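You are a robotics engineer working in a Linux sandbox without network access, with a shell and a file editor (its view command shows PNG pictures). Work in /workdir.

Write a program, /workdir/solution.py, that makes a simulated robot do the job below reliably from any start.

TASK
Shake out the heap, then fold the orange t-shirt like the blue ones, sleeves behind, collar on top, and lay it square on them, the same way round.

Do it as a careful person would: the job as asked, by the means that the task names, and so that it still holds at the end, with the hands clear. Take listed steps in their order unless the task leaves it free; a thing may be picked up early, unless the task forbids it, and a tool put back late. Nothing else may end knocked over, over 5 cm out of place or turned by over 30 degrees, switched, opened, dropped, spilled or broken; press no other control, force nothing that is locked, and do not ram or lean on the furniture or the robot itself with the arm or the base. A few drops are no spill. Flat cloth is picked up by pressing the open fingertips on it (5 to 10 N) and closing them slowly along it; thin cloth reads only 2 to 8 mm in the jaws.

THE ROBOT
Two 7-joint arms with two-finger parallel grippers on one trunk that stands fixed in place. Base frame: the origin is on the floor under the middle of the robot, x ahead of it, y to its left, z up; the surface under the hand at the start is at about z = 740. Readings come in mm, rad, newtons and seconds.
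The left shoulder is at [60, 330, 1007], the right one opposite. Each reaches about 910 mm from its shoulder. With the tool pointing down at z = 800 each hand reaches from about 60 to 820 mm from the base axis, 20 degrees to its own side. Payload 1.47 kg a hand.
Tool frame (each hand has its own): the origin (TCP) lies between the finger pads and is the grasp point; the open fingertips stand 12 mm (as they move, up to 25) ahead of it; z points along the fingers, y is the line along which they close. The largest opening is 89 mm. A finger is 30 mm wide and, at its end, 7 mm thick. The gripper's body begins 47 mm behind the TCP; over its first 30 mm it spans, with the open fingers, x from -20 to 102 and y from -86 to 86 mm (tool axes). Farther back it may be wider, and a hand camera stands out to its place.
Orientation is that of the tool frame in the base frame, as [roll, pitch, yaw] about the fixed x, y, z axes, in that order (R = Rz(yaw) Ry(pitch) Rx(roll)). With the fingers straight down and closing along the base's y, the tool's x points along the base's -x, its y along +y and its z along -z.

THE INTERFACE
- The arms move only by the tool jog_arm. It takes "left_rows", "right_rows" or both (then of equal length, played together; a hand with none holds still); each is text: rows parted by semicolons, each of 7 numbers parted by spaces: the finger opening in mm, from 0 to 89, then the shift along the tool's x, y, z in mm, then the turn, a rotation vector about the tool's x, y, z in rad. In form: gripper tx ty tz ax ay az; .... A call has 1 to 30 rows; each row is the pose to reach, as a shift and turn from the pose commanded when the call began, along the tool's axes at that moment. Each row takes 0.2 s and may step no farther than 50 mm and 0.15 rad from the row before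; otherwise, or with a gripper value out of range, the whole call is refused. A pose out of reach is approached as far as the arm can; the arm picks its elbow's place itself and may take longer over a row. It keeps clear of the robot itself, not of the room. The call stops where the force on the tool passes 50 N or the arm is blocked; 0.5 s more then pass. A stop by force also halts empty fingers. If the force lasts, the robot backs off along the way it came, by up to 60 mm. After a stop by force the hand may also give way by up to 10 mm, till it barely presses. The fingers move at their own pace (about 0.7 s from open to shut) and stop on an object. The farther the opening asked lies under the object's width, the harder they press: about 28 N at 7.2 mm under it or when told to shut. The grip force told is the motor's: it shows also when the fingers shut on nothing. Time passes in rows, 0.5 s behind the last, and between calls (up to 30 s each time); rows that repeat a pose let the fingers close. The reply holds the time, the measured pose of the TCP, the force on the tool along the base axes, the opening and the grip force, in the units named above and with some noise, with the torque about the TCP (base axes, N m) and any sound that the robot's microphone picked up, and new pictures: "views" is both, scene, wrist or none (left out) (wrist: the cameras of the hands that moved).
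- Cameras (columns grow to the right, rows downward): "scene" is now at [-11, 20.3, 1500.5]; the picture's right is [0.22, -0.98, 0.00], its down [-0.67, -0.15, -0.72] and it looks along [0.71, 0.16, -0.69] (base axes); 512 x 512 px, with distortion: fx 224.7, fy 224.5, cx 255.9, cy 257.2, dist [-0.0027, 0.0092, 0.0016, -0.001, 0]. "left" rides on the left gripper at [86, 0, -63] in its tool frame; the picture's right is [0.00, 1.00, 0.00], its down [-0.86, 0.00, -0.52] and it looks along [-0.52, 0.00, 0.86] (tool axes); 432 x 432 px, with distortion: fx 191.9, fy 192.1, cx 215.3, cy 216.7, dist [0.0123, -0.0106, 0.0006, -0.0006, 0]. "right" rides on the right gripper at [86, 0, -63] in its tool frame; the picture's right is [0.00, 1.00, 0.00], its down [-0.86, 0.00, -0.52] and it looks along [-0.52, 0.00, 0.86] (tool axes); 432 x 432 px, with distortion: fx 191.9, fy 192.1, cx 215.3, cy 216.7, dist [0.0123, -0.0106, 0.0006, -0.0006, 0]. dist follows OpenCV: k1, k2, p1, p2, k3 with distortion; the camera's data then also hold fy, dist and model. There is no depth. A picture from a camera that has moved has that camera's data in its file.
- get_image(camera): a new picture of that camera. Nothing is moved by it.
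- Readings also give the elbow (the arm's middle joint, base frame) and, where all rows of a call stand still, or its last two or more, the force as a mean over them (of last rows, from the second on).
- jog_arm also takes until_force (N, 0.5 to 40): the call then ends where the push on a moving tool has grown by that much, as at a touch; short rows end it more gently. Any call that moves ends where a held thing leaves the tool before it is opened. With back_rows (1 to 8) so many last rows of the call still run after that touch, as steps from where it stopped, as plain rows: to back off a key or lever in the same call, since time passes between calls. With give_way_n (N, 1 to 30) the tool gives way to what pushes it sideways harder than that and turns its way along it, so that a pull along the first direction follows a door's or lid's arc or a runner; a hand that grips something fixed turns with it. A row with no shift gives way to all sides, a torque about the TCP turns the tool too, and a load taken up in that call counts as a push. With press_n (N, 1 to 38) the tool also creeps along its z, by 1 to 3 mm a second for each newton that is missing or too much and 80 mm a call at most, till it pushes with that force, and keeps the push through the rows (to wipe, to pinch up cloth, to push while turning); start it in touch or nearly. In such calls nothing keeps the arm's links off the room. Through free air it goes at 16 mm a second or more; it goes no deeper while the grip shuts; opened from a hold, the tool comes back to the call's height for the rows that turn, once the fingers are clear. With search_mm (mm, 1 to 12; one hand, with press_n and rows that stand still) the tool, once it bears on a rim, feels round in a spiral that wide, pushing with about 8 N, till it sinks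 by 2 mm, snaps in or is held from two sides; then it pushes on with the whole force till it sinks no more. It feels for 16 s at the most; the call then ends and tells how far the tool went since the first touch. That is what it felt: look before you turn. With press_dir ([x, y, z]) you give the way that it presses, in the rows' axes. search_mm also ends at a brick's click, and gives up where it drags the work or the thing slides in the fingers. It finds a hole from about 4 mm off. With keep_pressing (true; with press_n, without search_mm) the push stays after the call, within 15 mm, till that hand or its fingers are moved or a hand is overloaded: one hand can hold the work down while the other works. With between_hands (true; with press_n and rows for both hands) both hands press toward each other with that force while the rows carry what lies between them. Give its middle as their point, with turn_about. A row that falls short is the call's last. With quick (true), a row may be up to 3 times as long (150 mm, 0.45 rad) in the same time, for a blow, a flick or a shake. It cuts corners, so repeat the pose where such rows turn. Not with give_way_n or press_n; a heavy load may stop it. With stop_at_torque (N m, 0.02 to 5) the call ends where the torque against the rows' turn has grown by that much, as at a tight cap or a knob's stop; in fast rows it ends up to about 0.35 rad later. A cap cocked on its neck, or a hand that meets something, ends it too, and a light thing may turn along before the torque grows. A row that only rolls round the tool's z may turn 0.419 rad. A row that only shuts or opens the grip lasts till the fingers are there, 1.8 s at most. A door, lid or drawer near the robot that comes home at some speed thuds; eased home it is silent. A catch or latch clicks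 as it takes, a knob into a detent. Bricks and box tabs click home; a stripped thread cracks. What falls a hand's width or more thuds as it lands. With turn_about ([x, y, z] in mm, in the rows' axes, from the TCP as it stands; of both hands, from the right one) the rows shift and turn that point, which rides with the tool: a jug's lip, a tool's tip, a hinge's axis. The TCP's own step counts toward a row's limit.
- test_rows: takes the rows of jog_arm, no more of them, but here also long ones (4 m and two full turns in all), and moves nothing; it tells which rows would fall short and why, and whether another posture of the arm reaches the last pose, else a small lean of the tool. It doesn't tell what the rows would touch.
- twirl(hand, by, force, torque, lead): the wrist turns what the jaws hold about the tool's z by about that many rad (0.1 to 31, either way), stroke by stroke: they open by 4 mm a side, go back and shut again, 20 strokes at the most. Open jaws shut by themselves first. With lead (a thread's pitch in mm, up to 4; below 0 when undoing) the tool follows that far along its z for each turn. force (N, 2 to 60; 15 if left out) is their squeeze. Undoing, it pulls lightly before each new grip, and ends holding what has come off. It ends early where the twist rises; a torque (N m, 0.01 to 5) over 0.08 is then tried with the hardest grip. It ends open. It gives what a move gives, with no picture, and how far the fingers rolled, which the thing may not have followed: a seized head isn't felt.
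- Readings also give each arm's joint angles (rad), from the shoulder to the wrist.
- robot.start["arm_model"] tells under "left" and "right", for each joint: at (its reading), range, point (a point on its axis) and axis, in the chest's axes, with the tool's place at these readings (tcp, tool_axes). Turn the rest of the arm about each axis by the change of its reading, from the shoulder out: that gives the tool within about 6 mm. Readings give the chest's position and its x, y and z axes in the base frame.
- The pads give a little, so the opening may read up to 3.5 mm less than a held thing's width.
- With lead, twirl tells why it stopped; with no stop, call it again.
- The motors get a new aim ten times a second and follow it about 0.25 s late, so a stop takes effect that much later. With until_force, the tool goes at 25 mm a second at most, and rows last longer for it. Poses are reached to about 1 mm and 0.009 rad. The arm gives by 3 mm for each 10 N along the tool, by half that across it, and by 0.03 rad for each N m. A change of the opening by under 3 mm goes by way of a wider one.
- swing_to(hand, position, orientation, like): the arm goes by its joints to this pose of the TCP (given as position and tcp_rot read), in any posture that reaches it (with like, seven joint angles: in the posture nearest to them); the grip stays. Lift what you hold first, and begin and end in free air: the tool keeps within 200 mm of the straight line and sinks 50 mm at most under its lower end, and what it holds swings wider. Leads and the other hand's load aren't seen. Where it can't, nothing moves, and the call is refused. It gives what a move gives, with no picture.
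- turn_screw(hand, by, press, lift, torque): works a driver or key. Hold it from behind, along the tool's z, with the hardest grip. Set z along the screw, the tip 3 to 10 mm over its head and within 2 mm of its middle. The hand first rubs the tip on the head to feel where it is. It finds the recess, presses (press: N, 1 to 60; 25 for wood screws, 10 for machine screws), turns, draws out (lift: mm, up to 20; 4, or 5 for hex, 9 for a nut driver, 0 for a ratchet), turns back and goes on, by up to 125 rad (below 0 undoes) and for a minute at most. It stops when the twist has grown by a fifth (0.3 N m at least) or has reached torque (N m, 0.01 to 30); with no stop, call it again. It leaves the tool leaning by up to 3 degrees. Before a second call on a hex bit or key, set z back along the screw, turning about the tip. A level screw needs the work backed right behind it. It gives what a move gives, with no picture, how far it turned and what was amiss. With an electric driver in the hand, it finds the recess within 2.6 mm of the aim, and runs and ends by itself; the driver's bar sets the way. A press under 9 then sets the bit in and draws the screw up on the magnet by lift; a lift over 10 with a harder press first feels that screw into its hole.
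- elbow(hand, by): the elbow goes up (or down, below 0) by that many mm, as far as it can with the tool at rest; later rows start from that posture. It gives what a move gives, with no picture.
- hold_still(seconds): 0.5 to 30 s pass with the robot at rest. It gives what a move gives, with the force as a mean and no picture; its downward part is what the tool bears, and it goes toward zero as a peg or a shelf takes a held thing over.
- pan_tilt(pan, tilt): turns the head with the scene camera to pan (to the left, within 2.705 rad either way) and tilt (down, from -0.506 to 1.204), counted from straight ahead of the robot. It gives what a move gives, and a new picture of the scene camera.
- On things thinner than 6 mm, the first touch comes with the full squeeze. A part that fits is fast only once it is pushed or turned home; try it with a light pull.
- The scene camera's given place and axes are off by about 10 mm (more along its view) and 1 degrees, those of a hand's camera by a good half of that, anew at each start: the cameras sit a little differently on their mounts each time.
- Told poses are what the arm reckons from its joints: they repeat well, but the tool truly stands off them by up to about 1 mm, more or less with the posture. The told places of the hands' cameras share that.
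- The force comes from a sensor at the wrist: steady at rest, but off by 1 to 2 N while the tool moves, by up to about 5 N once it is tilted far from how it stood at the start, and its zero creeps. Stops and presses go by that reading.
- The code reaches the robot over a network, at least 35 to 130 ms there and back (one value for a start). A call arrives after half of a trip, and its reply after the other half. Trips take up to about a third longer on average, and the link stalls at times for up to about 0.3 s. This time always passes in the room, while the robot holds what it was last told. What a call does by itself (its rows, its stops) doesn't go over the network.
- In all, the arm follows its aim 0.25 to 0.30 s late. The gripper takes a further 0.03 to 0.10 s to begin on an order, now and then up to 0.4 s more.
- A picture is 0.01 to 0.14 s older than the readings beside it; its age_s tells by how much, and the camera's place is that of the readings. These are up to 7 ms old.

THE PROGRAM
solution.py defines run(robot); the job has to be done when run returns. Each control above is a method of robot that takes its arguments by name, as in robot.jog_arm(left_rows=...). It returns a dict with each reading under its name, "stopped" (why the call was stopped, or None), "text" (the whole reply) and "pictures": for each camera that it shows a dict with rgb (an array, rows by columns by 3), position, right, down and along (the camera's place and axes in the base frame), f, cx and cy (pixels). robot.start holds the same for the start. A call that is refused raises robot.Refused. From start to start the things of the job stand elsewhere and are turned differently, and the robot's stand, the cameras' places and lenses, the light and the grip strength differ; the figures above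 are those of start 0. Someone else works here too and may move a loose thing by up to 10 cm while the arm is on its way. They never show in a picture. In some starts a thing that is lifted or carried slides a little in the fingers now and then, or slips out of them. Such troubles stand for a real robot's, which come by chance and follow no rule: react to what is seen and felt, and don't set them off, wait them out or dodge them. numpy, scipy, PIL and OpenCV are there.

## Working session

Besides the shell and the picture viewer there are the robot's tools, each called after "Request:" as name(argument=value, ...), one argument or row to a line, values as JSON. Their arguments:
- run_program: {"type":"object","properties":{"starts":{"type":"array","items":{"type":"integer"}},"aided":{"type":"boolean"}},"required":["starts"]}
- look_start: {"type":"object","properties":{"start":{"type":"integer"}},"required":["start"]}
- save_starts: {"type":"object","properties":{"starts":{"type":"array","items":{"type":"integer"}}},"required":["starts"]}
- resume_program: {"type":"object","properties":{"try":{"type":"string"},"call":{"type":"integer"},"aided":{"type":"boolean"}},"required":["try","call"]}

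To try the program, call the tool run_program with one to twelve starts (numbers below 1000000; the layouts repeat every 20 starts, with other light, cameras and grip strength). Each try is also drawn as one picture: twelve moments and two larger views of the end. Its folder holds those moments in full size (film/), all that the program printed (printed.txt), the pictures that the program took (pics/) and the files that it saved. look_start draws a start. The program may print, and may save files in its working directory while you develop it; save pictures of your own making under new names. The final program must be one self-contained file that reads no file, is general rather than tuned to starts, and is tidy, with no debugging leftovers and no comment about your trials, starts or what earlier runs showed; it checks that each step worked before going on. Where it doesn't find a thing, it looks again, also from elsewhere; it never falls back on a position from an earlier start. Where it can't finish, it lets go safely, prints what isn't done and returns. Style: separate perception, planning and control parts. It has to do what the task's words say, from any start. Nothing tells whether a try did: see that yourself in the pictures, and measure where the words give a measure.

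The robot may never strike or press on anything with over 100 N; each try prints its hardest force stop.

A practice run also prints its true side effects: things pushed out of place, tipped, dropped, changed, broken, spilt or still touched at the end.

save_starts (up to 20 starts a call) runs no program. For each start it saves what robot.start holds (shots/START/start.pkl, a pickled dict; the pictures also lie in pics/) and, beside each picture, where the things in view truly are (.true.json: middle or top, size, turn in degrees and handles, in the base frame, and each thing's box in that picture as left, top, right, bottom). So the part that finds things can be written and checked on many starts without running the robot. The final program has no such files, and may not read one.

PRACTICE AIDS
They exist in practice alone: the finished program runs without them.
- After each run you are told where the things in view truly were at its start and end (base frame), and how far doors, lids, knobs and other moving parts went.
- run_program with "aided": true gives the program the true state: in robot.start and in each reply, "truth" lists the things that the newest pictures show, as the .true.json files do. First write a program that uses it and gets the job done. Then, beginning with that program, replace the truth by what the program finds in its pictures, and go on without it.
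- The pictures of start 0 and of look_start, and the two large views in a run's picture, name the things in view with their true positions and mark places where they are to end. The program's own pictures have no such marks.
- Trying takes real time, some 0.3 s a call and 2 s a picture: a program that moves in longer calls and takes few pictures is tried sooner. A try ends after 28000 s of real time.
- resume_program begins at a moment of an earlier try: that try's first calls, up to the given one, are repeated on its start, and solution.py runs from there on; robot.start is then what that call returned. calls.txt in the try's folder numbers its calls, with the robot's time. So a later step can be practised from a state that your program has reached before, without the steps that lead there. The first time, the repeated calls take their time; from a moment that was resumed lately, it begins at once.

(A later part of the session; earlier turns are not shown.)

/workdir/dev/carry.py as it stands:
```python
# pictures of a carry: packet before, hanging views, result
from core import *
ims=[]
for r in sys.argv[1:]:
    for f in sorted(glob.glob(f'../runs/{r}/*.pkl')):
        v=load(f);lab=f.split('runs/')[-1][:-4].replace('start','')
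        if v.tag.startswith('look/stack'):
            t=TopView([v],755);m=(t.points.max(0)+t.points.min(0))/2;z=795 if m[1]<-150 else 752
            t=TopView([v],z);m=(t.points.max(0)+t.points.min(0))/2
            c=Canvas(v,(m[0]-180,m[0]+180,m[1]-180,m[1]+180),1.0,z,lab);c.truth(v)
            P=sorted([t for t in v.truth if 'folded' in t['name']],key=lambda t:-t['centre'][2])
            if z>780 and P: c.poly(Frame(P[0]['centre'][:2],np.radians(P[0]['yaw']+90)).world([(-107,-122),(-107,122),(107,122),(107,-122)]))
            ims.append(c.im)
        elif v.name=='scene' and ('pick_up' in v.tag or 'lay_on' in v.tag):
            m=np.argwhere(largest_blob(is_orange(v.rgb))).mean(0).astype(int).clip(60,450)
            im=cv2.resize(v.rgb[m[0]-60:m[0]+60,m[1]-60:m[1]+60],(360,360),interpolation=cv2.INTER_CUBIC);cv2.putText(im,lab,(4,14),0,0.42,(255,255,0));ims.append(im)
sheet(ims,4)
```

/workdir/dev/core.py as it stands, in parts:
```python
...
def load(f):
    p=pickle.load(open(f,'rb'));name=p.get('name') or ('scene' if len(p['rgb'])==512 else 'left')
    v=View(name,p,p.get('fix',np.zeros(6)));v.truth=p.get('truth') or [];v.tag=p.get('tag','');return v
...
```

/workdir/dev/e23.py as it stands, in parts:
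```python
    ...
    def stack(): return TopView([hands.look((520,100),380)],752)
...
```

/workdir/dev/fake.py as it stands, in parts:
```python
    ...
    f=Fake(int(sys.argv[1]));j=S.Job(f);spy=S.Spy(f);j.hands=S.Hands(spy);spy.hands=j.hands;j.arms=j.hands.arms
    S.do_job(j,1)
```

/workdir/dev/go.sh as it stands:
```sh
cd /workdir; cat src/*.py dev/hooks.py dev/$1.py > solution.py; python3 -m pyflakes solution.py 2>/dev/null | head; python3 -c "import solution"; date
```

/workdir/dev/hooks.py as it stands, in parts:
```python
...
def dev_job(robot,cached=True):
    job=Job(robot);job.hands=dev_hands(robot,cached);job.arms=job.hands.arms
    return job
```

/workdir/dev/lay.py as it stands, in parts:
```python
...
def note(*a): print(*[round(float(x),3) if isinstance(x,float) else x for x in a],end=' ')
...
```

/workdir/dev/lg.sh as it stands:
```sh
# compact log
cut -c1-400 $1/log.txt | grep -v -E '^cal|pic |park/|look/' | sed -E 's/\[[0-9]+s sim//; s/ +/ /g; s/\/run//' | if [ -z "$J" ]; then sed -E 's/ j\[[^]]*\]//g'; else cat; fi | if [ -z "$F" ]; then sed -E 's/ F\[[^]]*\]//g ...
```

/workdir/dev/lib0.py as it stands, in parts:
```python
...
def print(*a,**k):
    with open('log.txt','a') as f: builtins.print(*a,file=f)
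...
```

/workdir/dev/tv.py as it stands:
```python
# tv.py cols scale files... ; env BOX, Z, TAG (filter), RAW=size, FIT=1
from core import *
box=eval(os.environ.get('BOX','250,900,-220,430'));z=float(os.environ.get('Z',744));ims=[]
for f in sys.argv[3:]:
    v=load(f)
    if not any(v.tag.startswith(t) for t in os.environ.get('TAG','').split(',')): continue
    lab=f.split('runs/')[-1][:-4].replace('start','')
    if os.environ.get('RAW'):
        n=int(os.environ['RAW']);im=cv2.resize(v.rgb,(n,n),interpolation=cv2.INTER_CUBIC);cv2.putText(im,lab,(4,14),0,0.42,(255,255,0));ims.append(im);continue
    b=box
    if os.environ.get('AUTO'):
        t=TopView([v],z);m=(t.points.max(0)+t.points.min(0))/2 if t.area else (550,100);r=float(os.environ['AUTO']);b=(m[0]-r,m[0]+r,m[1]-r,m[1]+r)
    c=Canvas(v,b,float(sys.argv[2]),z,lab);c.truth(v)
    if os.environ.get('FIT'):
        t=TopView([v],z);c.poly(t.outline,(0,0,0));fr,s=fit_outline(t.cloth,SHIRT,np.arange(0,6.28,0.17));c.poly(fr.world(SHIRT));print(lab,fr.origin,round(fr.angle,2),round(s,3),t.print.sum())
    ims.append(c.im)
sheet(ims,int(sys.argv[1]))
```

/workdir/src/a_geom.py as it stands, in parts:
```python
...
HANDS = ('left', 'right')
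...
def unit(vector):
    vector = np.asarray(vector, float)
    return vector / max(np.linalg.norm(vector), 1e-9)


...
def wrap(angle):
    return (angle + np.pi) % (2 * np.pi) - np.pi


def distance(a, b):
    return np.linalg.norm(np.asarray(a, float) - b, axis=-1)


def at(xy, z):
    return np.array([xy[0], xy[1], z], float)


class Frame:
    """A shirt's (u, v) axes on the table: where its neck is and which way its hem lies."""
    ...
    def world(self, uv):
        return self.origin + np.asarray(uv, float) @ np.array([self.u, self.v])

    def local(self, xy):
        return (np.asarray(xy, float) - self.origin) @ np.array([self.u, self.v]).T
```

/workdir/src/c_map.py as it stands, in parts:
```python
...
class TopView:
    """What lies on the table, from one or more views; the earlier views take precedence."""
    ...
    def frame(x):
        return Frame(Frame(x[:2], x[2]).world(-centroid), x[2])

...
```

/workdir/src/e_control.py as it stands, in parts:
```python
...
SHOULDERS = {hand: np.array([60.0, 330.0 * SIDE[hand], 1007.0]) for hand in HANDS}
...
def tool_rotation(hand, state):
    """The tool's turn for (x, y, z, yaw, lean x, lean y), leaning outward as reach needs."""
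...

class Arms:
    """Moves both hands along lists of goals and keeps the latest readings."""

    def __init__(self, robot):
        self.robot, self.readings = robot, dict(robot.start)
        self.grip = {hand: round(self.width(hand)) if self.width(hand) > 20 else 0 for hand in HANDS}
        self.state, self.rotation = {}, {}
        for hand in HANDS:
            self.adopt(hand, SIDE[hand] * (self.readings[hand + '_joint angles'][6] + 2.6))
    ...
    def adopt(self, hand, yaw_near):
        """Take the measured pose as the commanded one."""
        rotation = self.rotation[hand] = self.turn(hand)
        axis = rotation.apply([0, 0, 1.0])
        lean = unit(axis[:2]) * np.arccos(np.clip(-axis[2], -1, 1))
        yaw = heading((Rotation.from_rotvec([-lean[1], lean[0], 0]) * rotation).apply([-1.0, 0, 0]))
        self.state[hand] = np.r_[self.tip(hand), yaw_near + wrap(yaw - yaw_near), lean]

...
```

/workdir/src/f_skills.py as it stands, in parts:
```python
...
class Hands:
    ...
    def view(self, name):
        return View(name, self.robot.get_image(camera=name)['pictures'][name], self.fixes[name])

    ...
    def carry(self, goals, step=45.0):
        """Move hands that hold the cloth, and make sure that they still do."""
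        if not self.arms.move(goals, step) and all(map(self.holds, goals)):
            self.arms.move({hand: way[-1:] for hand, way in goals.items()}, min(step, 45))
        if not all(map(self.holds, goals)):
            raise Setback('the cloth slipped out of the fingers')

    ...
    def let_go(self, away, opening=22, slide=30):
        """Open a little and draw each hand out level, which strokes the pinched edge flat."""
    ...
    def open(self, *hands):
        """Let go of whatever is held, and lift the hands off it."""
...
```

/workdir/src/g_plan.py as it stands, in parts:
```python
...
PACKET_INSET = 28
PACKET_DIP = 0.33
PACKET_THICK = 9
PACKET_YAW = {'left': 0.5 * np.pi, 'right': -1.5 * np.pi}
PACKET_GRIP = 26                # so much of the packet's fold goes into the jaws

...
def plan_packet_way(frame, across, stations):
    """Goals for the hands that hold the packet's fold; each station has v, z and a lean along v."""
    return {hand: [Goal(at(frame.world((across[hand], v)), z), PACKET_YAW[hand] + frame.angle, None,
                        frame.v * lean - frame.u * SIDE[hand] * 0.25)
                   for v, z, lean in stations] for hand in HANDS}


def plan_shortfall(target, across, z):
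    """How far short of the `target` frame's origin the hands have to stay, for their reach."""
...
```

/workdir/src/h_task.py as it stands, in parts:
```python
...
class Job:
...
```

```bash
cd /workdir; for r in runs/027* runs/028*; do echo == $r; F=1 sh dev/lg.sh $r | grep -E 'NOTE|pinch_once.* w[0-9]\.'; done; cd dev; python3 carry.py 027_start147 028_start140
```

```text
== runs/027_start147
NOTE packet 36 0.33 [395.5 88.4] 0.02 216.942 254.054 0.96 54.0
9 179.5] pinch_once/pinch/pick_up r:[615, 20, 749] w7.2 F[2.1, -0.2, 7.1]
15 187.1] pinch_once/pinch/pick_up l:[614, 167, 749] w7.2 F[1.8, -0.6, 6.7]
NOTE hang 239.796 [6.5, 6.5] [-2.1 38.4] [ 40. 54. 89. 104.]
NOTE packet 36 0.33 [407.6 81.4] 0.03 248.049 253.753 0.893 44.0
31 213.1] pinch_once/pinch/pick_up r:[623, 18, 747] w7.2 F[0.5, 0.0, 5.8]
37 222.4] pinch_once/pinch/pick_up l:[618, 166, 750] w7.6 F[2.3, -0.1, 6.5]
NOTE hang 235.196 [7.6, 6.8] [ 9.7 28.7] [ 46. 63. 96. 109.]
NOTE packet 42 0.3 [421. 87.] 0.0 248.0 258.0 0.889 42.0
53 249.2] pinch_once/pinch/pick_up r:[630, 17, 746] w7.2 F[2.1, -0.4, 6.4]
59 258.8] pinch_once/pinch/pick_up l:[629, 167, 748] w7.6 F[1.7, -0.9, 5.0]
NOTE hang 227.383 [7.2, 7.2] [7. 6.] [ 51. 68. 93. 111.]
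NOTE packet 32 0.36 [447.7 88. ] -0.02 251.64 260.919 0.881 41.0
74 284.3] pinch_once/pinch/pick_up r:[663, 20, 748] w6.8 F[1.8, 0.6, 7.2]
80 293.4] pinch_once/pinch/pick_up l:[671, 163, 749] w7.6 F[2.0, -0.5, 7.7]
NOTE hang 235.965 [7.6, 6.8] [ 5.7 36.2] [ 50. 61. 89. 105.]
NOTE packet [472.9 85. ] 0.0 252.0 260.076 0.894 40.0
== runs/028_start140
NOTE packet 36 0.33 [411.7 56.4] 0.06 224.076 257.936 0.97 51.0
9 176.1] pinch_once/pinch/pick_up r:[639, -8, 748] w7.1 F[1.4, 0.8, 8.1]
15 184.5] pinch_once/pinch/pick_up l:[625, 148, 751] w8.0 F[1.6, -0.3, 8.1]
NOTE hang 244.296 [7.1, 6.8] [21.8 29.6] [ 57. 65. 78. 120.]
NOTE packet 36 0.33 [418.3 61.2] 0.03 238.228 268.367 0.941 48.0
31 214.0] pinch_once/pinch/pick_up r:[650, -6, 747] w7.1 F[0.5, 0.8, 5.3]
38 224.4] pinch_once/pinch/pick_up l:[641, 151, 747] w7.7 F[2.1, -1.3, 6.1]
NOTE hang 238.884 [7.7, 6.8] [33.3 19.7] [ 63. 66. 85. 123.]
NOTE packet 42 0.3 [436.2 77.2] -0.04 238.213 273.941 0.936 49.0
52 250.9] pinch_once/pinch/pick_up r:[657, -2, 747] w7.7 F[0.4, 1.2, 5.1]
58 259.4] pinch_once/pinch/pick_up l:[660, 153, 747] w7.1 F[1.7, -1.2, 5.8]
NOTE hang 237.091 [7.1, 7.7] [19.2 36. ] [ 67. 72. 89. 128.]
NOTE packet 32 0.36 [468.9 85.4] -0.06 236.052 278.372 0.935 49.0
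71 283.7] pinch_once/pinch/pick_up r:[694, 5, 752] w6.8 F[-0.3, 1.5, 7.5]
77 292.8] pinch_once/pinch/pick_up l:[704, 149, 747] w7.7 F[2.1, -0.7, 6.6]
NOTE hang 237.428 [7.7, 6.5] [ 6.5 48.8] [ 71. 66. 87. 125.]
NOTE packet [505.4 75.2] -0.02 243.777 257.895 0.948 50.0
```

View /workdir/pics/a.png

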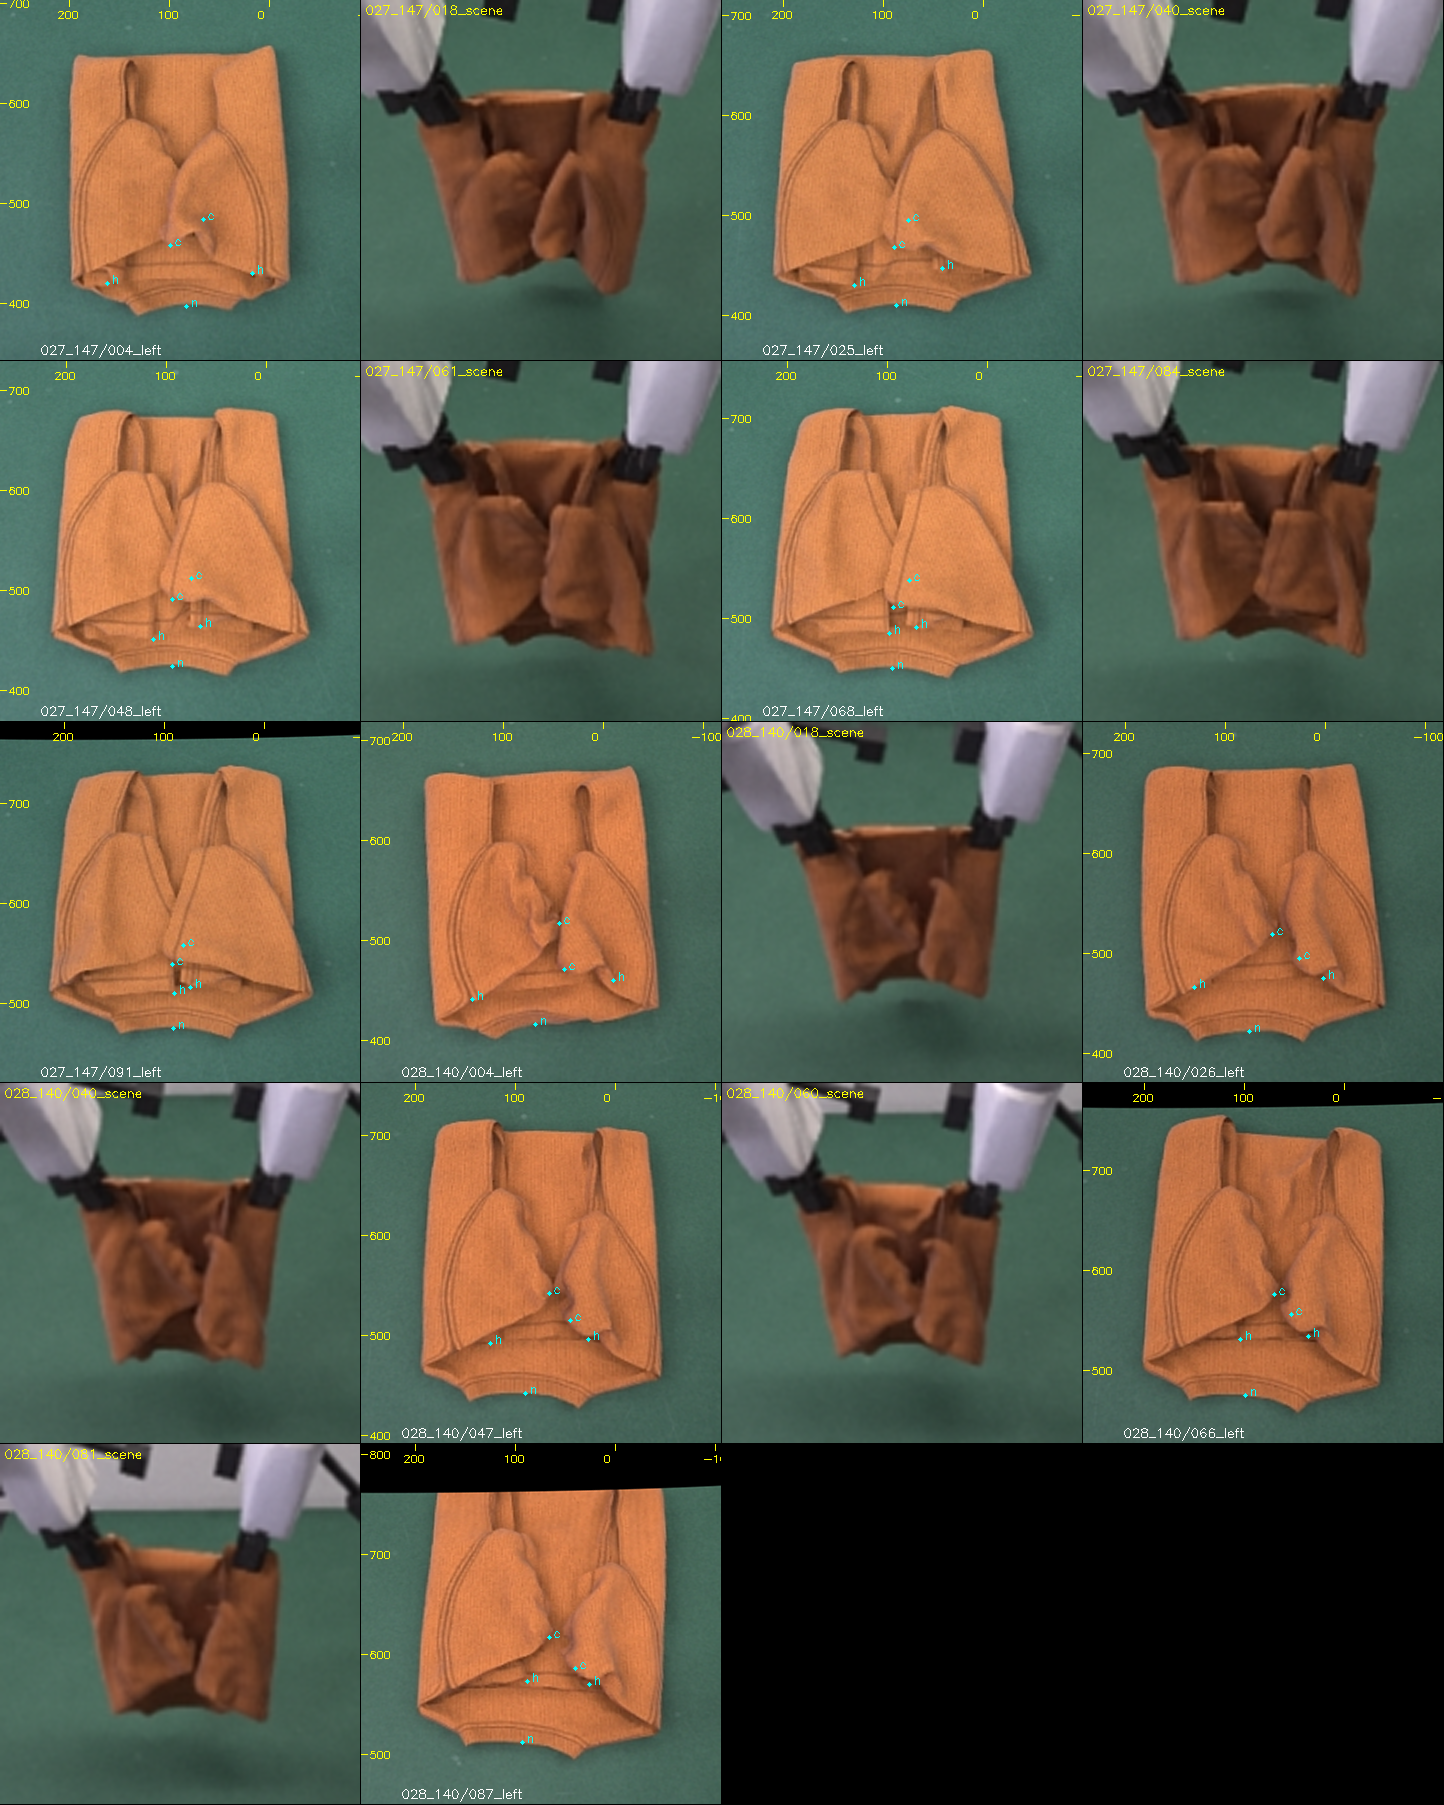

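```bash
cd /workdir/dev; python3 - <<'E'
from core import *
import json
for i in range(20):
    t=json.load(open(f'/workdir/shots/{i}/pics/000_scene.true.json'))['things'];p=max([q for q in t if 'folded' in q['name']],key=lambda q:q['centre'][2])
    T=Frame(p['centre'][:2],np.radians(p['yaw']+90));ac={'left':78,'right':-78}
    out=[]
    for R in (880,895,910):
        REACH=R
        out.append(plan_shortfall(Frame(T.world((0,125+8)),T.angle),ac,781+255))
    e=at(T.world((78,-97)),803);m=at(T.world((78,20)),781+155)
    r=tool_rotation('left',np.r_[e,np.pi/2+T.angle,T.v*0.28-T.u*0.25]).apply([0,0,1])
    print(i,p['centre'],round(np.degrees(T.angle)),'short',out,'end d',round(distance(e,SHOULDERS['left'])),'lean',round(np.arccos(-r[2]),2),'mid d',round(distance(m,SHOULDERS['left'])),'near',T.world((0,-122)))
E
```

```text
0 [642.0, -403.0, 771.0] -2 short [92, 92, 92] end d 839 lean 0.43 mid d 895 near [ 520.1 -398.7]
1 [623.0, -328.0, 771.0] 20 short [0, 0, 0] end d 788 lean 0.38 mid d 804 near [ 508.4 -369.7]
2 [542.0, -481.0, 771.0] 17 short [8, 8, 8] end d 872 lean 0.67 mid d 876 near [ 425.3 -516.7]
3 [610.0, -345.0, 771.0] 28 short [0, 0, 0] end d 806 lean 0.4 mid d 802 near [ 502.3 -402.3]Traceback (most recent call last):
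  File "<stdin>", line 4, in <module>
ValueError: max() iterable argument is empty
```

```bash
cd /workdir/dev; python3 - <<'E'
import core
from core import *
import json
for i in range(20):
    t=sum([json.load(open(f))['things'] for f in glob.glob(f'/workdir/shots/{i}/pics/*.true.json')],[])
    P=[q for q in t if 'folded' in q['name']]
    if not P:
        for f in glob.glob(f'/workdir/runs/*start1?{i%10}/*.pkl'):
            if int(f.split('start')[1][:3])%20==i: P+=[q for q in load(f).truth if 'folded' in q['name']]
            if P: break
    if not P: print(i,'?');continue
    p=max(P,key=lambda q:q['centre'][2])
    T=Frame(p['centre'][:2],np.radians(p['yaw']+90));ac={'left':78,'right':-78}
    out=[]
    for R in (880,895,910,925):
        core.REACH=R
        out.append(plan_shortfall(Frame(T.world((0,125+8)),T.angle),ac,781+255))
    e=at(T.world((78,-97)),803);m=at(T.world((78,20)),781+155)
    r=tool_rotation('left',np.r_[e,np.pi/2+T.angle,T.v*0.28-T.u*0.25]).apply([0,0,1])
    print(i,p['centre'],round(np.degrees(T.angle)),'short',out,'end d',round(distance(e,SHOULDERS['left'])),'lean',round(np.arccos(-r[2]),2),'mid d',round(distance(m,SHOULDERS['left'])),'near',T.world((0,-122)))
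E
```

```text
0 [642.0, -403.0, 771.0] -2 short [132, 112, 92, 68] end d 839 lean 0.43 mid d 895 near [ 520.1 -398.7]
1 [623.0, -328.0, 771.0] 20 short [0, 0, 0, 0] end d 788 lean 0.38 mid d 804 near [ 508.4 -369.7]
2 [542.0, -481.0, 771.0] 17 short [92, 48, 8, 0] end d 872 lean 0.67 mid d 876 near [ 425.3 -516.7]
3 [610.0, -345.0, 771.0] 28 short [0, 0, 0, 0] end d 806 lean 0.4 mid d 802 near [ 502.3 -402.3]
4 [649.0, -477.0, 771.0] -19 short [196, 196, 192, 172] end d 898 lean 0.79 mid d 976 near [ 533.6 -437.3]
5 [654.0, -297.0, 771.0] 31 short [0, 0, 0, 0] end d 797 lean 0.38 mid d 796 near [ 549.4 -359.8]
6 [484.0, -407.0, 771.0] 6 short [0, 0, 0, 0] end d 769 lean 0.38 mid d 792 near [ 362.7 -419.8]
7 [485.0, -415.0, 771.0] 12 short [0, 0, 0, 0] end d 784 lean 0.38 mid d 794 near [ 365.7 -440.4]
8 [496.0, -298.0, 771.0] -14 short [0, 0, 0, 0] end d 672 lean 0.38 mid d 735 near [ 377.6 -268.5]
9 [629.0, -395.0, 771.0] -14 short [132, 112, 96, 76] end d 823 lean 0.38 mid d 895 near [ 510.6 -365.5]
10 [606.0, -380.0, 771.0] -10 short [92, 72, 56, 36] end d 798 lean 0.38 mid d 864 near [ 485.9 -358.8]
11 [499.0, -374.0, 771.0] -24 short [32, 16, 0, 0] end d 735 lean 0.38 mid d 809 near [ 387.5 -324.4]
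12 [468.0, -341.0, 771.0] 6 short [0, 0, 0, 0] end d 706 lean 0.38 mid d 729 near [ 346.7 -353.8]
13 [654.0, -325.0, 771.0] -3 short [72, 52, 36, 16] end d 787 lean 0.38 mid d 849 near [ 532.2 -318.6]
14 [619.0, -405.0, 771.0] 6 short [96, 72, 48, 24] end d 833 lean 0.43 mid d 872 near [ 497.7 -417.8]
15 [605.0, -436.0, 771.0] -6 short [140, 120, 100, 76] end d 843 lean 0.45 mid d 900 near [ 483.7 -423.2]
16 [565.0, -374.0, 771.0] -12 short [56, 36, 20, 0] end d 770 lean 0.38 mid d 835 near [ 445.7 -348.6]
17 [575.0, -312.0, 771.0] -15 short [20, 4, 0, 0] end d 728 lean 0.38 mid d 800 near [ 457.2 -280.4]
18 [510.0, -322.0, 771.0] -20 short [0, 0, 0, 0] end d 698 lean 0.38 mid d 770 near [ 395.4 -280.3]
19 [500.0, -377.0, 771.0] -23 short [32, 16, 0, 0] end d 737 lean 0.38 mid d 811 near [ 387.7 -329.3]
```

```bash
cd /workdir; python3 - <<'E'
p='src/g_plan.py';s=open(p).read()
s=s.replace("PACKET_GRIP = 26 ","PACKET_GRIP = 34 ").replace("PACKET_THICK = 9","PACKET_THICK = 8").replace("PACKET_DIP = 0.33","PACKET_DIP = 0.34")
open(p,'w').write(s)
p='src/e_control.py';s=open(p).read()
s=s.replace('''class Arms:''','''def lean_of(rotation):
    axis = rotation.apply([0, 0, 1.0])
    return unit(axis[:2]) * np.arccos(np.clip(-axis[2], -1, 1))


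class Arms:''')
s=s.replace('''        axis = rotation.apply([0, 0, 1.0])
        lean = unit(axis[:2]) * np.arccos(np.clip(-axis[2], -1, 1))
        yaw =''','''        lean = lean_of(rotation)
        yaw =''')
open(p,'w').write(s)
E
cat > dev/e24.py <<'E'
TRIALS=((140,0,15,30),(180,0,15,30),(180,0,0,20),(240,0,25,30),(110,1,15,30),(160,1,30,30),(160,0,10,25))
def lay_on(self, pile, packet, across):
    half, hang = packet.length / 2, packet.length - 4
    target = Frame(pile.frame.world((0, pile.length / 2)), wrap(pile.frame.angle + np.pi))
    way=lambda *st: plan_packet_way(target, across, [(v, pile.top + up, lean) for v, up, lean in st])
    short=plan_shortfall(Frame(target.world((0, half + 12)), target.angle), across, pile.top + hang)
    stand=half+12-short
    note('short',short,stand,hang)
    def neck(tag):
        t=TopView([self.hands.view('right')],pile.top+8);e=self.hands.robot.tee
        note(tag,'neck ahead',np.round(target.local(e['neck'][:2])-[0,stand]),'z',e['neck'][2]-pile.top,'hem,cuffs',np.round(target.local(np.array(e['own_corners'])[:,:2])-[0,stand]).ravel(),'seen',np.percentile(target.local(t.points)[:,1],99.8)-stand)
    for run,pump,d1,clear in TRIALS:
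        up=hang+clear
        leans={h:lean_of(tool_rotation(h,np.r_[g[0].tip,g[0].yaw,g[0].lean])) for h,g in way((stand,up,0)).items()}
        fixed=lambda *st:{h:[g._replace(lean=leans[h]) for g in gs] for h,gs in way(*[(v,z,0) for v,z in st]).items()}
        self.hands.carry(fixed((stand,up+10),*[(stand-run*(1-pump),up)]*6),step=30)
        ahead=min(0.7*run*(1+0.8*pump),200)
        t0=self.arms.readings['time_s']
        rows=[(stand-run/2,up),(stand-run,up)]*pump+[(stand-run/2,up),(stand,up),(stand,up-d1),(stand-5,max(up-d1-148,hang-ahead+20))]
        self.hands.carry(fixed(*rows),step=150)
        neck(f'run {run} pump {pump} d1 {d1} clear {clear} t {self.arms.readings["time_s"]-t0:.2f}')
    self.hands.carry(way((53 - half, 45, 0.2), (24 - half, 24, 0.28)), step=25)
    self.hands.let_go({hand: -target.v for hand in HANDS}, opening=30, slide=40)
    self.hands.open(*HANDS)
Job.lay_on=lay_on
def run(robot):
    job=dev_job(robot);job.stack(Frame((411.7,56.4),0.06))
E
sh dev/go.sh e24; cat >> /tmp/t.py <<'E'
E
cd dev; sed -e 's/S.do_job(j,1)/j.hands.calibrate();j.hands.robot.tee=dict(neck=[0,0,0],own_corners=[[0,0,0]]*4);S.Spy.tee=property(lambda s:dict(neck=[0,0,0],own_corners=[[0,0,0]]*4),lambda s,v:None);j.stack(S.Frame((410,100),0))/' fake.py > fake2.py; IK=1 python3 fake2.py 0; J=1 sh lg.sh /tmp/f | tail -32
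```

```text
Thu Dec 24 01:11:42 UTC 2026
18 15.4] pick_up/stack/<module> r:[621, 24, 754] w4 j[0.1 0.8 0.5 1.6 0.1 0.6 1.8] 
19 17.0] pick_up/stack/<module> l:[653, 246, 900] w50.0 j[ 0.4 0.5 -0.3 1.5 0.2 1.2 -1.5] 
20 18.0] pinch_once/pinch/pick_up l:[647, 176, 806] w55.0 j[ 0.3 1. -0.3 0.9 0.3 1.6 -1.4] 
22 19.2] pinch_once/pinch/pick_up l:[651, 176, 750] w55.0 j[ 0.3 1.1 -0.2 0.9 0.3 1.5 -1.5] 
23 21.4] pinch_once/pinch/pick_up l:[623, 176, 748] w4 j[ 0.4 0.9 -0.3 1.2 0.3 1.4 -1.5] 
24 24.8] pick_up/stack/<module> l:[429, 176, 1023] w4 j[ 0.5 -0.3 -0.2 2.2 0.2 1.2 -1.3] r:[429, 24, 1023] w4 j[ 0.2 -0. 0.5 1.9 0.2 1.1 2.2] 
NOTE short 92 41.0 238.0
25 31.2] lay_on/stack/<module> l:[545, -325, 1048] w4 j[ 0.5 0.8 0.8 1.4 1. -0.4 -2. ] r:[541, -477, 1048] w4 j[-0.4 0.1 -0. 1.7 0.3 1.4 1.1] !!! left [ 0.5 0.8 0.8 1.4 1. -0.4 -2. ] e0.000
26 32.6] lay_on/stack/<module> l:[680, -328, 940] w4 j[ 0.7 1.2 0.4 0.8 1.1 -0. -2.1] r:[676, -480, 940] w4 j[-0.3 0.6 -0. 1.3 0.3 1.3 1.2] !!! left [ 0.7 1.2 0.4 0.8 1.1 -0. -2.1] e0.000
NOTE run 140 pump 0 d1 15 clear 30 t 1.40 neck ahead [ 387. -693.] z -780.042 hem,cuffs [ 387. -693. 387. -693. 387. -693. 387. -693.] seen -33.846
28 36.4] lay_on/stack/<module> l:[505, -324, 1048] w4 j[ 0.4 0.8 1. 1.5 1. -0.5 -2.1] r:[501, -476, 1048] w4 j[-0.4 -0.1 -0.1 1.8 0.2 1.4 1.1] !!! left [ 0.4 0.8 1.1 1.5 1. -0.5 -2.1] e0.000
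29 37.8] lay_on/stack/<module> l:[680, -328, 912] w4 j[ 0.7 1.2 0.4 0.7 1.2 0. -2.2] r:[676, -480, 912] w4 j[-0.3 0.6 -0. 1.4 0.3 1.2 1.2] !!! left [ 0.7 1.2 0.4 0.7 1.2 0. -2.2] e0.000
NOTE run 180 pump 0 d1 15 clear 30 t 1.40 neck ahead [ 387. -693.] z -780.042 hem,cuffs [ 387. -693. 387. -693. 387. -693. 387. -693.] seen -33.065
31 41.8] lay_on/stack/<module> l:[505, -324, 1038] w4 j[ 0.4 0.8 1.1 1.5 1. -0.6 -2.2] r:[501, -476, 1038] w4 j[-0.4 -0. -0. 1.8 0.2 1.4 1.1] !!! left [ 0.4 0.8 1.1 1.5 1. -0.6 -2.2] e0.000
32 43.2] lay_on/stack/<module> l:[680, -328, 912] w4 j[ 0.8 1.2 0.3 0.7 1.2 0. -2.1] r:[676, -480, 912] w4 j[-0.3 0.6 0. 1.3 0.3 1.2 1.2] !!! left [ 0.8 1.2 0.3 0.7 1.2 0. -2.1] e0.000
NOTE run 180 pump 0 d1 0 clear 20 t 1.40 neck ahead [ 387. -693.] z -780.042 hem,cuffs [ 387. -693. 387. -693. 387. -693. 387. -693.] seen -32.766
34 47.6] lay_on/stack/<module> l:[445, -322, 1048] w4 j[ 0.4 0.8 1.2 1.7 0.9 -0.7 -2.1] r:[441, -474, 1048] w4 j[-0.4 -0.2 -0.1 2. 0.2 1.4 1. ] !!! left [ 0.4 0.8 1.2 1.7 0.9 -0.7 -2.1] e0.000
35 49.0] lay_on/stack/<module> l:[680, -328, 875] w4 j[ 0.7 1.3 0.4 0.6 1.3 -0. -2.3] r:[676, -480, 875] w4 j[-0.3 0.6 0. 1.4 0.3 1.1 1.1] !!! left [ 0.7 1.3 0.4 0.6 1.3 -0. -2.3] e0.000
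NOTE run 240 pump 0 d1 25 clear 30 t 1.40 neck ahead [ 387. -693.] z -780.042 hem,cuffs [ 387. -693. 387. -693. 387. -693. 387. -693.] seen -32.294
37 52.2] lay_on/stack/<module> l:[685, -328, 1048] w4 j[ 0.8 1. -0. 0.8 1. 0.2 -1.6] r:[681, -480, 1048] w4 j[-0.3 0.6 0. 0.9 0.2 1.6 1.3] !!! left [ 0.8 1.1 0.1 0.8 1.1 0.1 -1.9] e0.000
38 54.0] lay_on/stack/<module> l:[680, -328, 899] w4 j[ 0.7 1.3 0.4 0.7 1.3 0. -2.3] r:[676, -480, 899] w4 j[-0.3 0.6 0. 1.4 0.3 1.2 1.2] !!! left [ 0.7 1.3 0.4 0.7 1.3 0. -2.3] e0.000
NOTE run 110 pump 1 d1 15 clear 30 t 1.80 neck ahead [ 387. -693.] z -780.042 hem,cuffs [ 387. -693. 387. -693. 387. -693. 387. -693.] seen -32.694
40 57.0] lay_on/stack/<module> l:[685, -328, 1048] w4 j[ 0.9 1. -0.1 0.8 1. 0.2 -1.6] r:[681, -480, 1048] w4 j[-0.3 0.6 0. 0.9 0.2 1.6 1.3] !!! left [ 0.8 1.1 0.1 0.8 1.2 0.1 -1.9] e0.000
41 59.2] lay_on/stack/<module> l:[680, -328, 870] w4 j[ 0.4 1.6 1.3 0.7 2. 0.3 -4.1] r:[676, -480, 870] w4 j[-0.3 0.6 0. 1.4 0.3 1.1 1.1] !!! left [ 0.4 1.6 1.3 0.7 2. 0.2 -4.1] e0.000
NOTE run 160 pump 1 d1 30 clear 30 t 2.20 neck ahead [ 387. -693.] z -780.042 hem,cuffs [ 387. -693. 387. -693. 387. -693. 387. -693.] seen -32.239
43 63.8] lay_on/stack/<module> l:[525, -324, 1043] w4 j[ 0.4 0.8 1. 1.4 1.1 -0.5 -2.2] r:[521, -476, 1043] w4 j[-0.4 0. -0. 1.8 0.3 1.4 1.1] !!! left [ 0.4 0.8 1. 1.4 1.1 -0.5 -2.2] e0.000
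44 65.2] lay_on/stack/<module> l:[680, -328, 926] w4 j[ 0.8 1.2 0.3 0.8 1.2 0. -2.1] r:[676, -480, 926] w4 j[-0.3 0.6 0. 1.3 0.3 1.2 1.2] !!! left [ 0.8 1.2 0.3 0.8 1.2 0. -2.1] e0.000
NOTE run 160 pump 0 d1 10 clear 25 t 1.40 neck ahead [ 387. -693.] z -780.042 hem,cuffs [ 387. -693. 387. -693. 387. -693. 387. -693.] seen -33.774
46 67.6] lay_on/stack/<module> l:[547, -325, 804] w4 j[ 1.2 1.2 -0.6 0.8 0.6 0.8 -0.9] r:[543, -477, 804] w4 j[-0.5 0.2 0.1 2.2 0.6 0.6 0.7] 
47 69.2] let_go/lay_on/stack l:[497, -323, 849] w30.0 j[ 1.3 1.1 -0.6 1. 0.6 0.9 -0.8] r:[493, -475, 849] w30.0 j[-0.5 0. 0.1 2.4 0.6 0.7 0.7] 
48 70.4] open/lay_on/stack l:[497, -323, 900] w40.0 j[ 1.3 1. -0.7 0.9 0.5 1. -0.8] r:[493, -475, 900] w40.0 j[-0.5 -0.1 0. 2.3 0.5 0.8 0.8] 
NOTE final [-355.7 121.8 -375.3 339.7] -0.09 64.656 218.781 0.693 0
```

```bash
cd /workdir; python3 - <<'E'
p='dev/e24.py';s=open(p).read()
s=s.replace("fixed=lambda *st:{h:[g._replace(lean=leans[h]) for g in gs] for h,gs in way(*[(v,z,0) for v,z in st]).items()}",
"fixed=lambda *st:{h:[g._replace(lean=leans[h]*(1-0.48*(stand-v)/run)) for g,(v,z) in zip(gs,st)] for h,gs in way(*[(v,z,0) for v,z in st]).items()}")
s=s.replace("(stand-5,max(","(stand-10,max(")
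open(p,'w').write(s)
E
sh dev/go.sh e24; cd dev; IK=1 python3 fake2.py 0; J=1 sh lg.sh /tmp/f | tail -26 | grep -v NOTE
```

```text
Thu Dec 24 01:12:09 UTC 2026
25 31.2] lay_on/stack/<module> l:[545, -325, 1048] w4 j[ 1.1 0.8 -0.4 0.9 0.4 0.9 -0.8] r:[541, -477, 1048] w4 j[-0.3 0.1 -0. 1.7 0.1 1.4 1.2] 
26 32.6] lay_on/stack/<module> l:[675, -328, 940] w4 j[ 0.7 1.1 0.3 0.9 0.9 0. -1.9] r:[671, -480, 940] w4 j[-0.3 0.5 -0. 1.3 0.3 1.3 1.2] !!! left [ 0.7 1.1 0.3 0.9 0.9 0. -1.9] e0.000
28 36.4] lay_on/stack/<module> l:[505, -324, 1048] w4 j[ 1.3 0.7 -0.5 1.1 0.4 0.8 -0.8] r:[501, -476, 1048] w4 j[-0.3 -0.1 -0.1 1.8 0.1 1.4 1.2] !!! left [ 0.8 1.1 0.2 0.8 0.9 0.1 -1.7] e0.000
29 37.8] lay_on/stack/<module> l:[675, -328, 912] w4 j[ 0.7 1.2 0.4 0.8 1. -0. -2. ] r:[671, -480, 912] w4 j[-0.3 0.6 -0. 1.4 0.3 1.2 1.2] !!! left [ 0.7 1.2 0.5 0.8 1. -0. -2. ] e0.000
31 41.8] lay_on/stack/<module> l:[505, -324, 1038] w4 j[ 1.3 0.7 -0.5 1.1 0.5 0.8 -0.8] r:[501, -476, 1038] w4 j[-0.3 -0. -0.1 1.8 0.1 1.4 1.2] !!! left [ 0.8 1.1 0.2 0.8 0.9 0.1 -1.7] e0.000
32 43.2] lay_on/stack/<module> l:[675, -328, 912] w4 j[ 0.7 1.2 0.4 0.8 1. -0. -1.9] r:[671, -480, 912] w4 j[-0.3 0.6 -0.1 1.4 0.3 1.2 1.2] !!! left [ 0.7 1.2 0.3 0.8 1. -0. -1.9] e0.000
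34 47.6] lay_on/stack/<module> l:[445, -322, 1048] w4 j[ 1.5 0.6 -0.6 1.3 0.4 0.7 -0.8] r:[441, -474, 1048] w4 j[-0.3 -0.2 -0.1 2. 0.1 1.4 1.2] !!! left [ 0.8 1.1 0.2 0.8 0.9 0.1 -1.7] e0.000
35 49.0] lay_on/stack/<module> l:[675, -328, 875] w4 j[ 0.7 1.3 0.5 0.7 1.1 -0.1 -2.2] r:[671, -480, 875] w4 j[-0.3 0.6 -0.1 1.5 0.3 1.1 1.1] !!! left [ 0.7 1.3 0.6 0.7 1.1 -0.1 -2.2] e0.000
37 52.2] lay_on/stack/<module> l:[685, -328, 1048] w4 j[ 0.8 1. 0. 0.8 0.9 0.2 -1.6] r:[681, -480, 1048] w4 j[-0.3 0.6 -0.1 0.9 0.3 1.6 1.3] !!! left [ 0.8 1.1 0.2 0.8 1. 0.1 -1.7] e0.000
38 54.0] lay_on/stack/<module> l:[675, -328, 899] w4 j[ 0.7 1.2 0.3 0.8 1.1 -0. -2. ] r:[671, -480, 899] w4 j[-0.3 0.6 -0.1 1.4 0.3 1.2 1.1] !!! left [ 0.7 1.2 0.3 0.8 1.1 -0. -2. ] e0.000
40 57.0] lay_on/stack/<module> l:[685, -328, 1048] w4 j[ 0.8 1. 0. 0.8 0.9 0.2 -1.6] r:[681, -480, 1048] w4 j[-0.3 0.6 -0.1 0.9 0.3 1.6 1.2] !!! left [ 0.8 1.1 0.2 0.8 1. 0.1 -1.8] e0.000
41 58.8] lay_on/stack/<module> l:[675, -328, 870] w4 j[ 0.7 1.3 0.5 0.7 1.1 -0. -2.2] r:[671, -480, 870] w4 j[-0.2 0.6 -0.1 1.5 0.3 1.1 1.1] !!! left [ 0.7 1.3 0.5 0.7 1.1 -0. -2.2] e0.000
43 63.0] lay_on/stack/<module> l:[525, -324, 1043] w4 j[ 1.2 0.8 -0.5 1. 0.5 0.8 -0.9] r:[521, -476, 1043] w4 j[-0.2 0. -0.2 1.7 0.1 1.4 1.2] !!! left [ 0.8 1.1 0.2 0.8 1. 0.1 -1.8] e0.000
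44 64.4] lay_on/stack/<module> l:[675, -328, 926] w4 j[ 0.8 1.2 0.3 0.8 1.1 0. -2. ] r:[671, -480, 926] w4 j[-0.2 0.6 -0.1 1.3 0.3 1.3 1.1] !!! left [ 0.8 1.2 0.3 0.8 1.1 0. -2. ] e0.000
46 66.8] lay_on/stack/<module> l:[547, -325, 804] w4 j[ 1.2 1.2 -0.6 0.8 0.6 0.8 -0.8] r:[543, -477, 804] w4 j[-0.3 0.2 -0.1 2.2 0.7 0.6 0.7] 
47 68.4] let_go/lay_on/stack l:[497, -323, 849] w30.0 j[ 1.3 1.1 -0.6 1. 0.5 0.9 -0.8] r:[493, -475, 849] w30.0 j[-0.3 0. -0.1 2.4 0.6 0.7 0.7] 
48 69.6] open/lay_on/stack l:[497, -323, 900] w40.0 j[ 1.3 1. -0.6 0.9 0.5 1. -0.8] r:[493, -475, 900] w40.0 j[-0.3 -0.1 -0.1 2.3 0.5 0.8 0.8] 
```

Request:
resume_program(
  try="022_start140",
  call=108,
  aided=true,
)

```text
start 140: the program ran to its end; ended at 266 s after 59 calls; force stops 0; side effects: none; picture: runs/029_start140/film.png
truly, at the start (base frame, mm): orange club t-shirt middle [505.0, 71.0, 777.0], its own corners (two of the hem, then the upper outer ends) [[517.0, 3.0, 742.0], [487.0, 48.0, 742.0], [495.0, 181.0, 741.0], [568.0, 57.0, 745.0]], the middle of its top edge [512.0, 107.0, 797.0], 16% lying open; folded club t-shirt middle [642.0, -403.0, 771.0], turned -92.0 degrees; folded club t-shirt middle [648.0, -403.0, 750.0], turned -93.0 degrees
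truly, at the end (base frame, mm): orange club t-shirt middle [614.0, -392.0, 795.0], its own corners (two of the hem, then the upper outer ends) [[679.0, -330.0, 783.0], [668.0, -438.0, 783.0], [631.0, -411.0, 782.0], [623.0, -349.0, 782.0]], the middle of its top edge [754.0, -382.0, 783.0], 30% lying open; folded club t-shirt middle [641.0, -403.0, 771.0], turned -92.0 degrees; folded club t-shirt middle [648.0, -403.0, 750.0], turned -93.0 degrees
```

```bash
cd /workdir; r=runs/029_start140; J=1 sh dev/lg.sh $r | tail -32; cd dev; TAG=neck,look/stack BOX=470,870,-600,-200 Z=790 python3 tv.py 4 1.0 ../$r/*right.pkl
```

```text
24 197.3] pick_up/stack l:[440, 140, 1036] w7.1 j[ 0. -0.3 0.3 2.1 0.3 1.3 -1.3] r:[448, -20, 1033] w6.8 j[ 0.2 -0.1 0.3 1.9 0.3 1.2 2. ]
NOTE short 92 48.549 253.098
25 203.5] lay_on/stack l:[552, -316, 1059] w6.8 j[ 0.9 0.7 -0. 0.9 0.1 0.8 -0.7] r:[543, -475, 1057] w6.5 j[-0.2 0.1 -0.1 1.7 0.1 1.4 1.2]
26 205.0] lay_on/stack l:[682, -321, 963] w6.8 j[ 0.5 1.2 0.6 1. 0.2 -0.1 -1.4] r:[674, -479, 957] w6.5 j[-0.3 0.5 -0. 1.3 0.3 1.2 1.2]
27 206.1] lay_on/stack l:[680, -321, 950] w6.8 j[ 0.6 1.2 0.6 1. 0.2 -0.1 -1.4] r:[672, -480, 949] w6.5 j[-0.3 0.5 -0.1 1.4 0.3 1.2 1.2]
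NOTE run 140 pump 0 d1 15 clear 30 t 2.60 neck ahead [18. 82.] z -12.952 hem,cuffs [ 56. 28. -37. -7. -6. -37. 40. -57.] seen 45.67
29 210.1] lay_on/stack l:[512, -314, 1059] w6.8 j[ 1. 0.6 -0.1 1.2 0.1 0.7 -0.7] r:[502, -473, 1057] w6.8 j[-0.3 -0.1 -0.1 1.8 0.1 1.4 1.2]
30 211.7] lay_on/stack l:[681, -321, 931] w6.8 j[ 0.5 1.2 0.7 1. 0.2 -0.2 -1.5] r:[673, -480, 927] w6.8 j[-0.3 0.5 -0.1 1.4 0.3 1.2 1.1]
31 212.8] lay_on/stack l:[681, -321, 923] w6.8 j[ 0.5 1.2 0.7 1. 0.2 -0.2 -1.5] r:[672, -480, 921] w6.8 j[-0.3 0.5 -0.1 1.4 0.3 1.2 1.1]
NOTE run 180 pump 0 d1 15 clear 30 t 2.70 neck ahead [31. 57.] z 6.048 hem,cuffs [ 61. 12. -37. -24. -1. -67. 47. -67.] seen 42.351
33 217.0] lay_on/stack l:[512, -314, 1050] w6.5 j[ 1. 0.6 -0.1 1.2 0.1 0.7 -0.7] r:[503, -473, 1047] w6.8 j[-0.3 -0.1 -0.1 1.8 0.1 1.4 1.2]
34 219.4] lay_on/stack l:[680, -321, 923] w6.5 j[ 0.5 1.2 0.6 1. 0.3 -0.1 -1.5] r:[672, -481, 921] w6.8 j[-0.3 0.5 -0.1 1.4 0.3 1.2 1.2]
NOTE run 180 pump 0 d1 0 clear 20 t 2.40 neck ahead [35. 40.] z 6.048 hem,cuffs [ 53. 1. -39. -37. -9. -77. 53. -75.] seen 35.624
36 224.8] lay_on/stack l:[452, -312, 1059] w6.5 j[ 1.2 0.5 -0.2 1.4 0.1 0.6 -0.7] r:[443, -472, 1057] w6.8 j[-0.3 -0.3 -0.1 2. 0.1 1.4 1.2]
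37 226.5] lay_on/stack l:[683, -321, 896] w6.5 j[ 0.5 1.3 0.8 0.9 0.2 -0.2 -1.6] r:[674, -480, 890] w6.8 j[-0.3 0.5 -0.1 1.5 0.3 1.1 1.1]
38 227.6] lay_on/stack l:[681, -321, 886] w6.5 j[ 0.5 1.3 0.8 0.9 0.2 -0.2 -1.6] r:[672, -480, 884] w6.8 j[-0.3 0.5 -0.1 1.5 0.3 1.1 1.1]
NOTE run 240 pump 0 d1 25 clear 30 t 2.80 neck ahead [39. 23.] z 6.048 hem,cuffs [ 57. -8. -37. -50. -6. -88. 56. -79.] seen 46.968
40 231.1] lay_on/stack l:[691, -321, 1059] w6.5 j[ 0.6 1. 0.4 0.9 0.4 0.1 -1.4] r:[682, -480, 1056] w6.8 j[-0.3 0.6 -0.1 0.9 0.3 1.6 1.3]
41 233.0] lay_on/stack l:[681, -321, 919] w6.0 j[ 0.6 1.2 0.7 0.9 0.3 -0.1 -1.6] r:[673, -481, 913] w6.8 j[-0.3 0.5 -0.1 1.4 0.3 1.1 1.1]
42 234.1] lay_on/stack l:[680, -321, 910] w6.0 j[ 0.6 1.2 0.6 0.9 0.3 -0.1 -1.6] r:[672, -480, 908] w6.8 j[-0.3 0.5 -0.1 1.4 0.3 1.1 1.1]
NOTE run 110 pump 1 d1 15 clear 30 t 3.00 neck ahead [ 8. 98.] z -34.952 hem,cuffs [ 42. 37. -33. 23. 0. -8. 17. -45.] seen 45.434
44 237.4] lay_on/stack l:[691, -321, 1058] w6.0 j[ 0.6 1. 0.4 0.8 0.5 0.1 -1.4] r:[682, -481, 1056] w6.8 j[-0.3 0.6 -0.1 0.9 0.3 1.6 1.3]
45 240.5] lay_on/stack l:[681, -320, 877] w6.0 j[ 0.5 1.4 0.8 0.9 0.3 -0.2 -1.7] r:[673, -480, 878] w6.8 j[-0.3 0.6 -0.1 1.5 0.3 1.1 1.1]
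NOTE run 160 pump 1 d1 30 clear 30 t 3.10 neck ahead [ 7. 98.] z -34.952 hem,cuffs [ 53. 42. -33. 29. -3. 6. 14. -46.] seen 93.65
47 245.8] lay_on/stack l:[531, -315, 1054] w6.0 j[ 1. 0.7 -0.2 1.1 0.2 0.8 -0.8] r:[523, -474, 1051] w6.8 j[-0.2 0. -0.2 1.7 0.1 1.4 1.2]
48 247.3] lay_on/stack l:[682, -322, 950] w5.6 j[ 0.6 1.2 0.7 0.9 0.5 -0.1 -1.7] r:[674, -481, 941] w6.8 j[-0.3 0.5 -0.1 1.4 0.3 1.2 1.2]
49 248.4] lay_on/stack l:[680, -322, 937] w5.6 j[ 0.6 1.2 0.6 0.9 0.5 -0.1 -1.7] r:[672, -480, 934] w6.8 j[-0.3 0.5 -0.1 1.4 0.3 1.2 1.2]
NOTE run 160 pump 0 d1 10 clear 25 t 2.60 neck ahead [14. 82.] z -7.952 hem,cuffs [ 61. -4. -36. -19. -10. -49. 45. -56.] seen 54.635
51 251.8] lay_on/stack l:[537, -317, 802] w6.0 j[ 1.1 1.1 -0.3 0.9 0.3 0.8 -0.8] r:[529, -476, 798] w7.1 j[-0.4 0.2 -0. 2.3 0.7 0.6 0.6]
52 254.2] let_go/lay_on/stack l:[487, -313, 843] w29.9 j[ 1.2 0.9 -0.4 1.1 0.3 0.8 -0.7] r:[480, -473, 842] w29.9 j[-0.4 -0. -0.1 2.4 0.6 0.6 0.7]
53 256.4] open/lay_on/stack l:[488, -314, 897] w40.0 j[ 1.2 0.9 -0.4 1. 0.3 0.9 -0.7] r:[480, -473, 896] w40.0 j[-0.4 -0.1 -0.1 2.4 0.5 0.8 0.8]
NOTE final [ -3.4 0.9 -13.2 247.6] -0.04 242.887 246.972 0.887 1225
```

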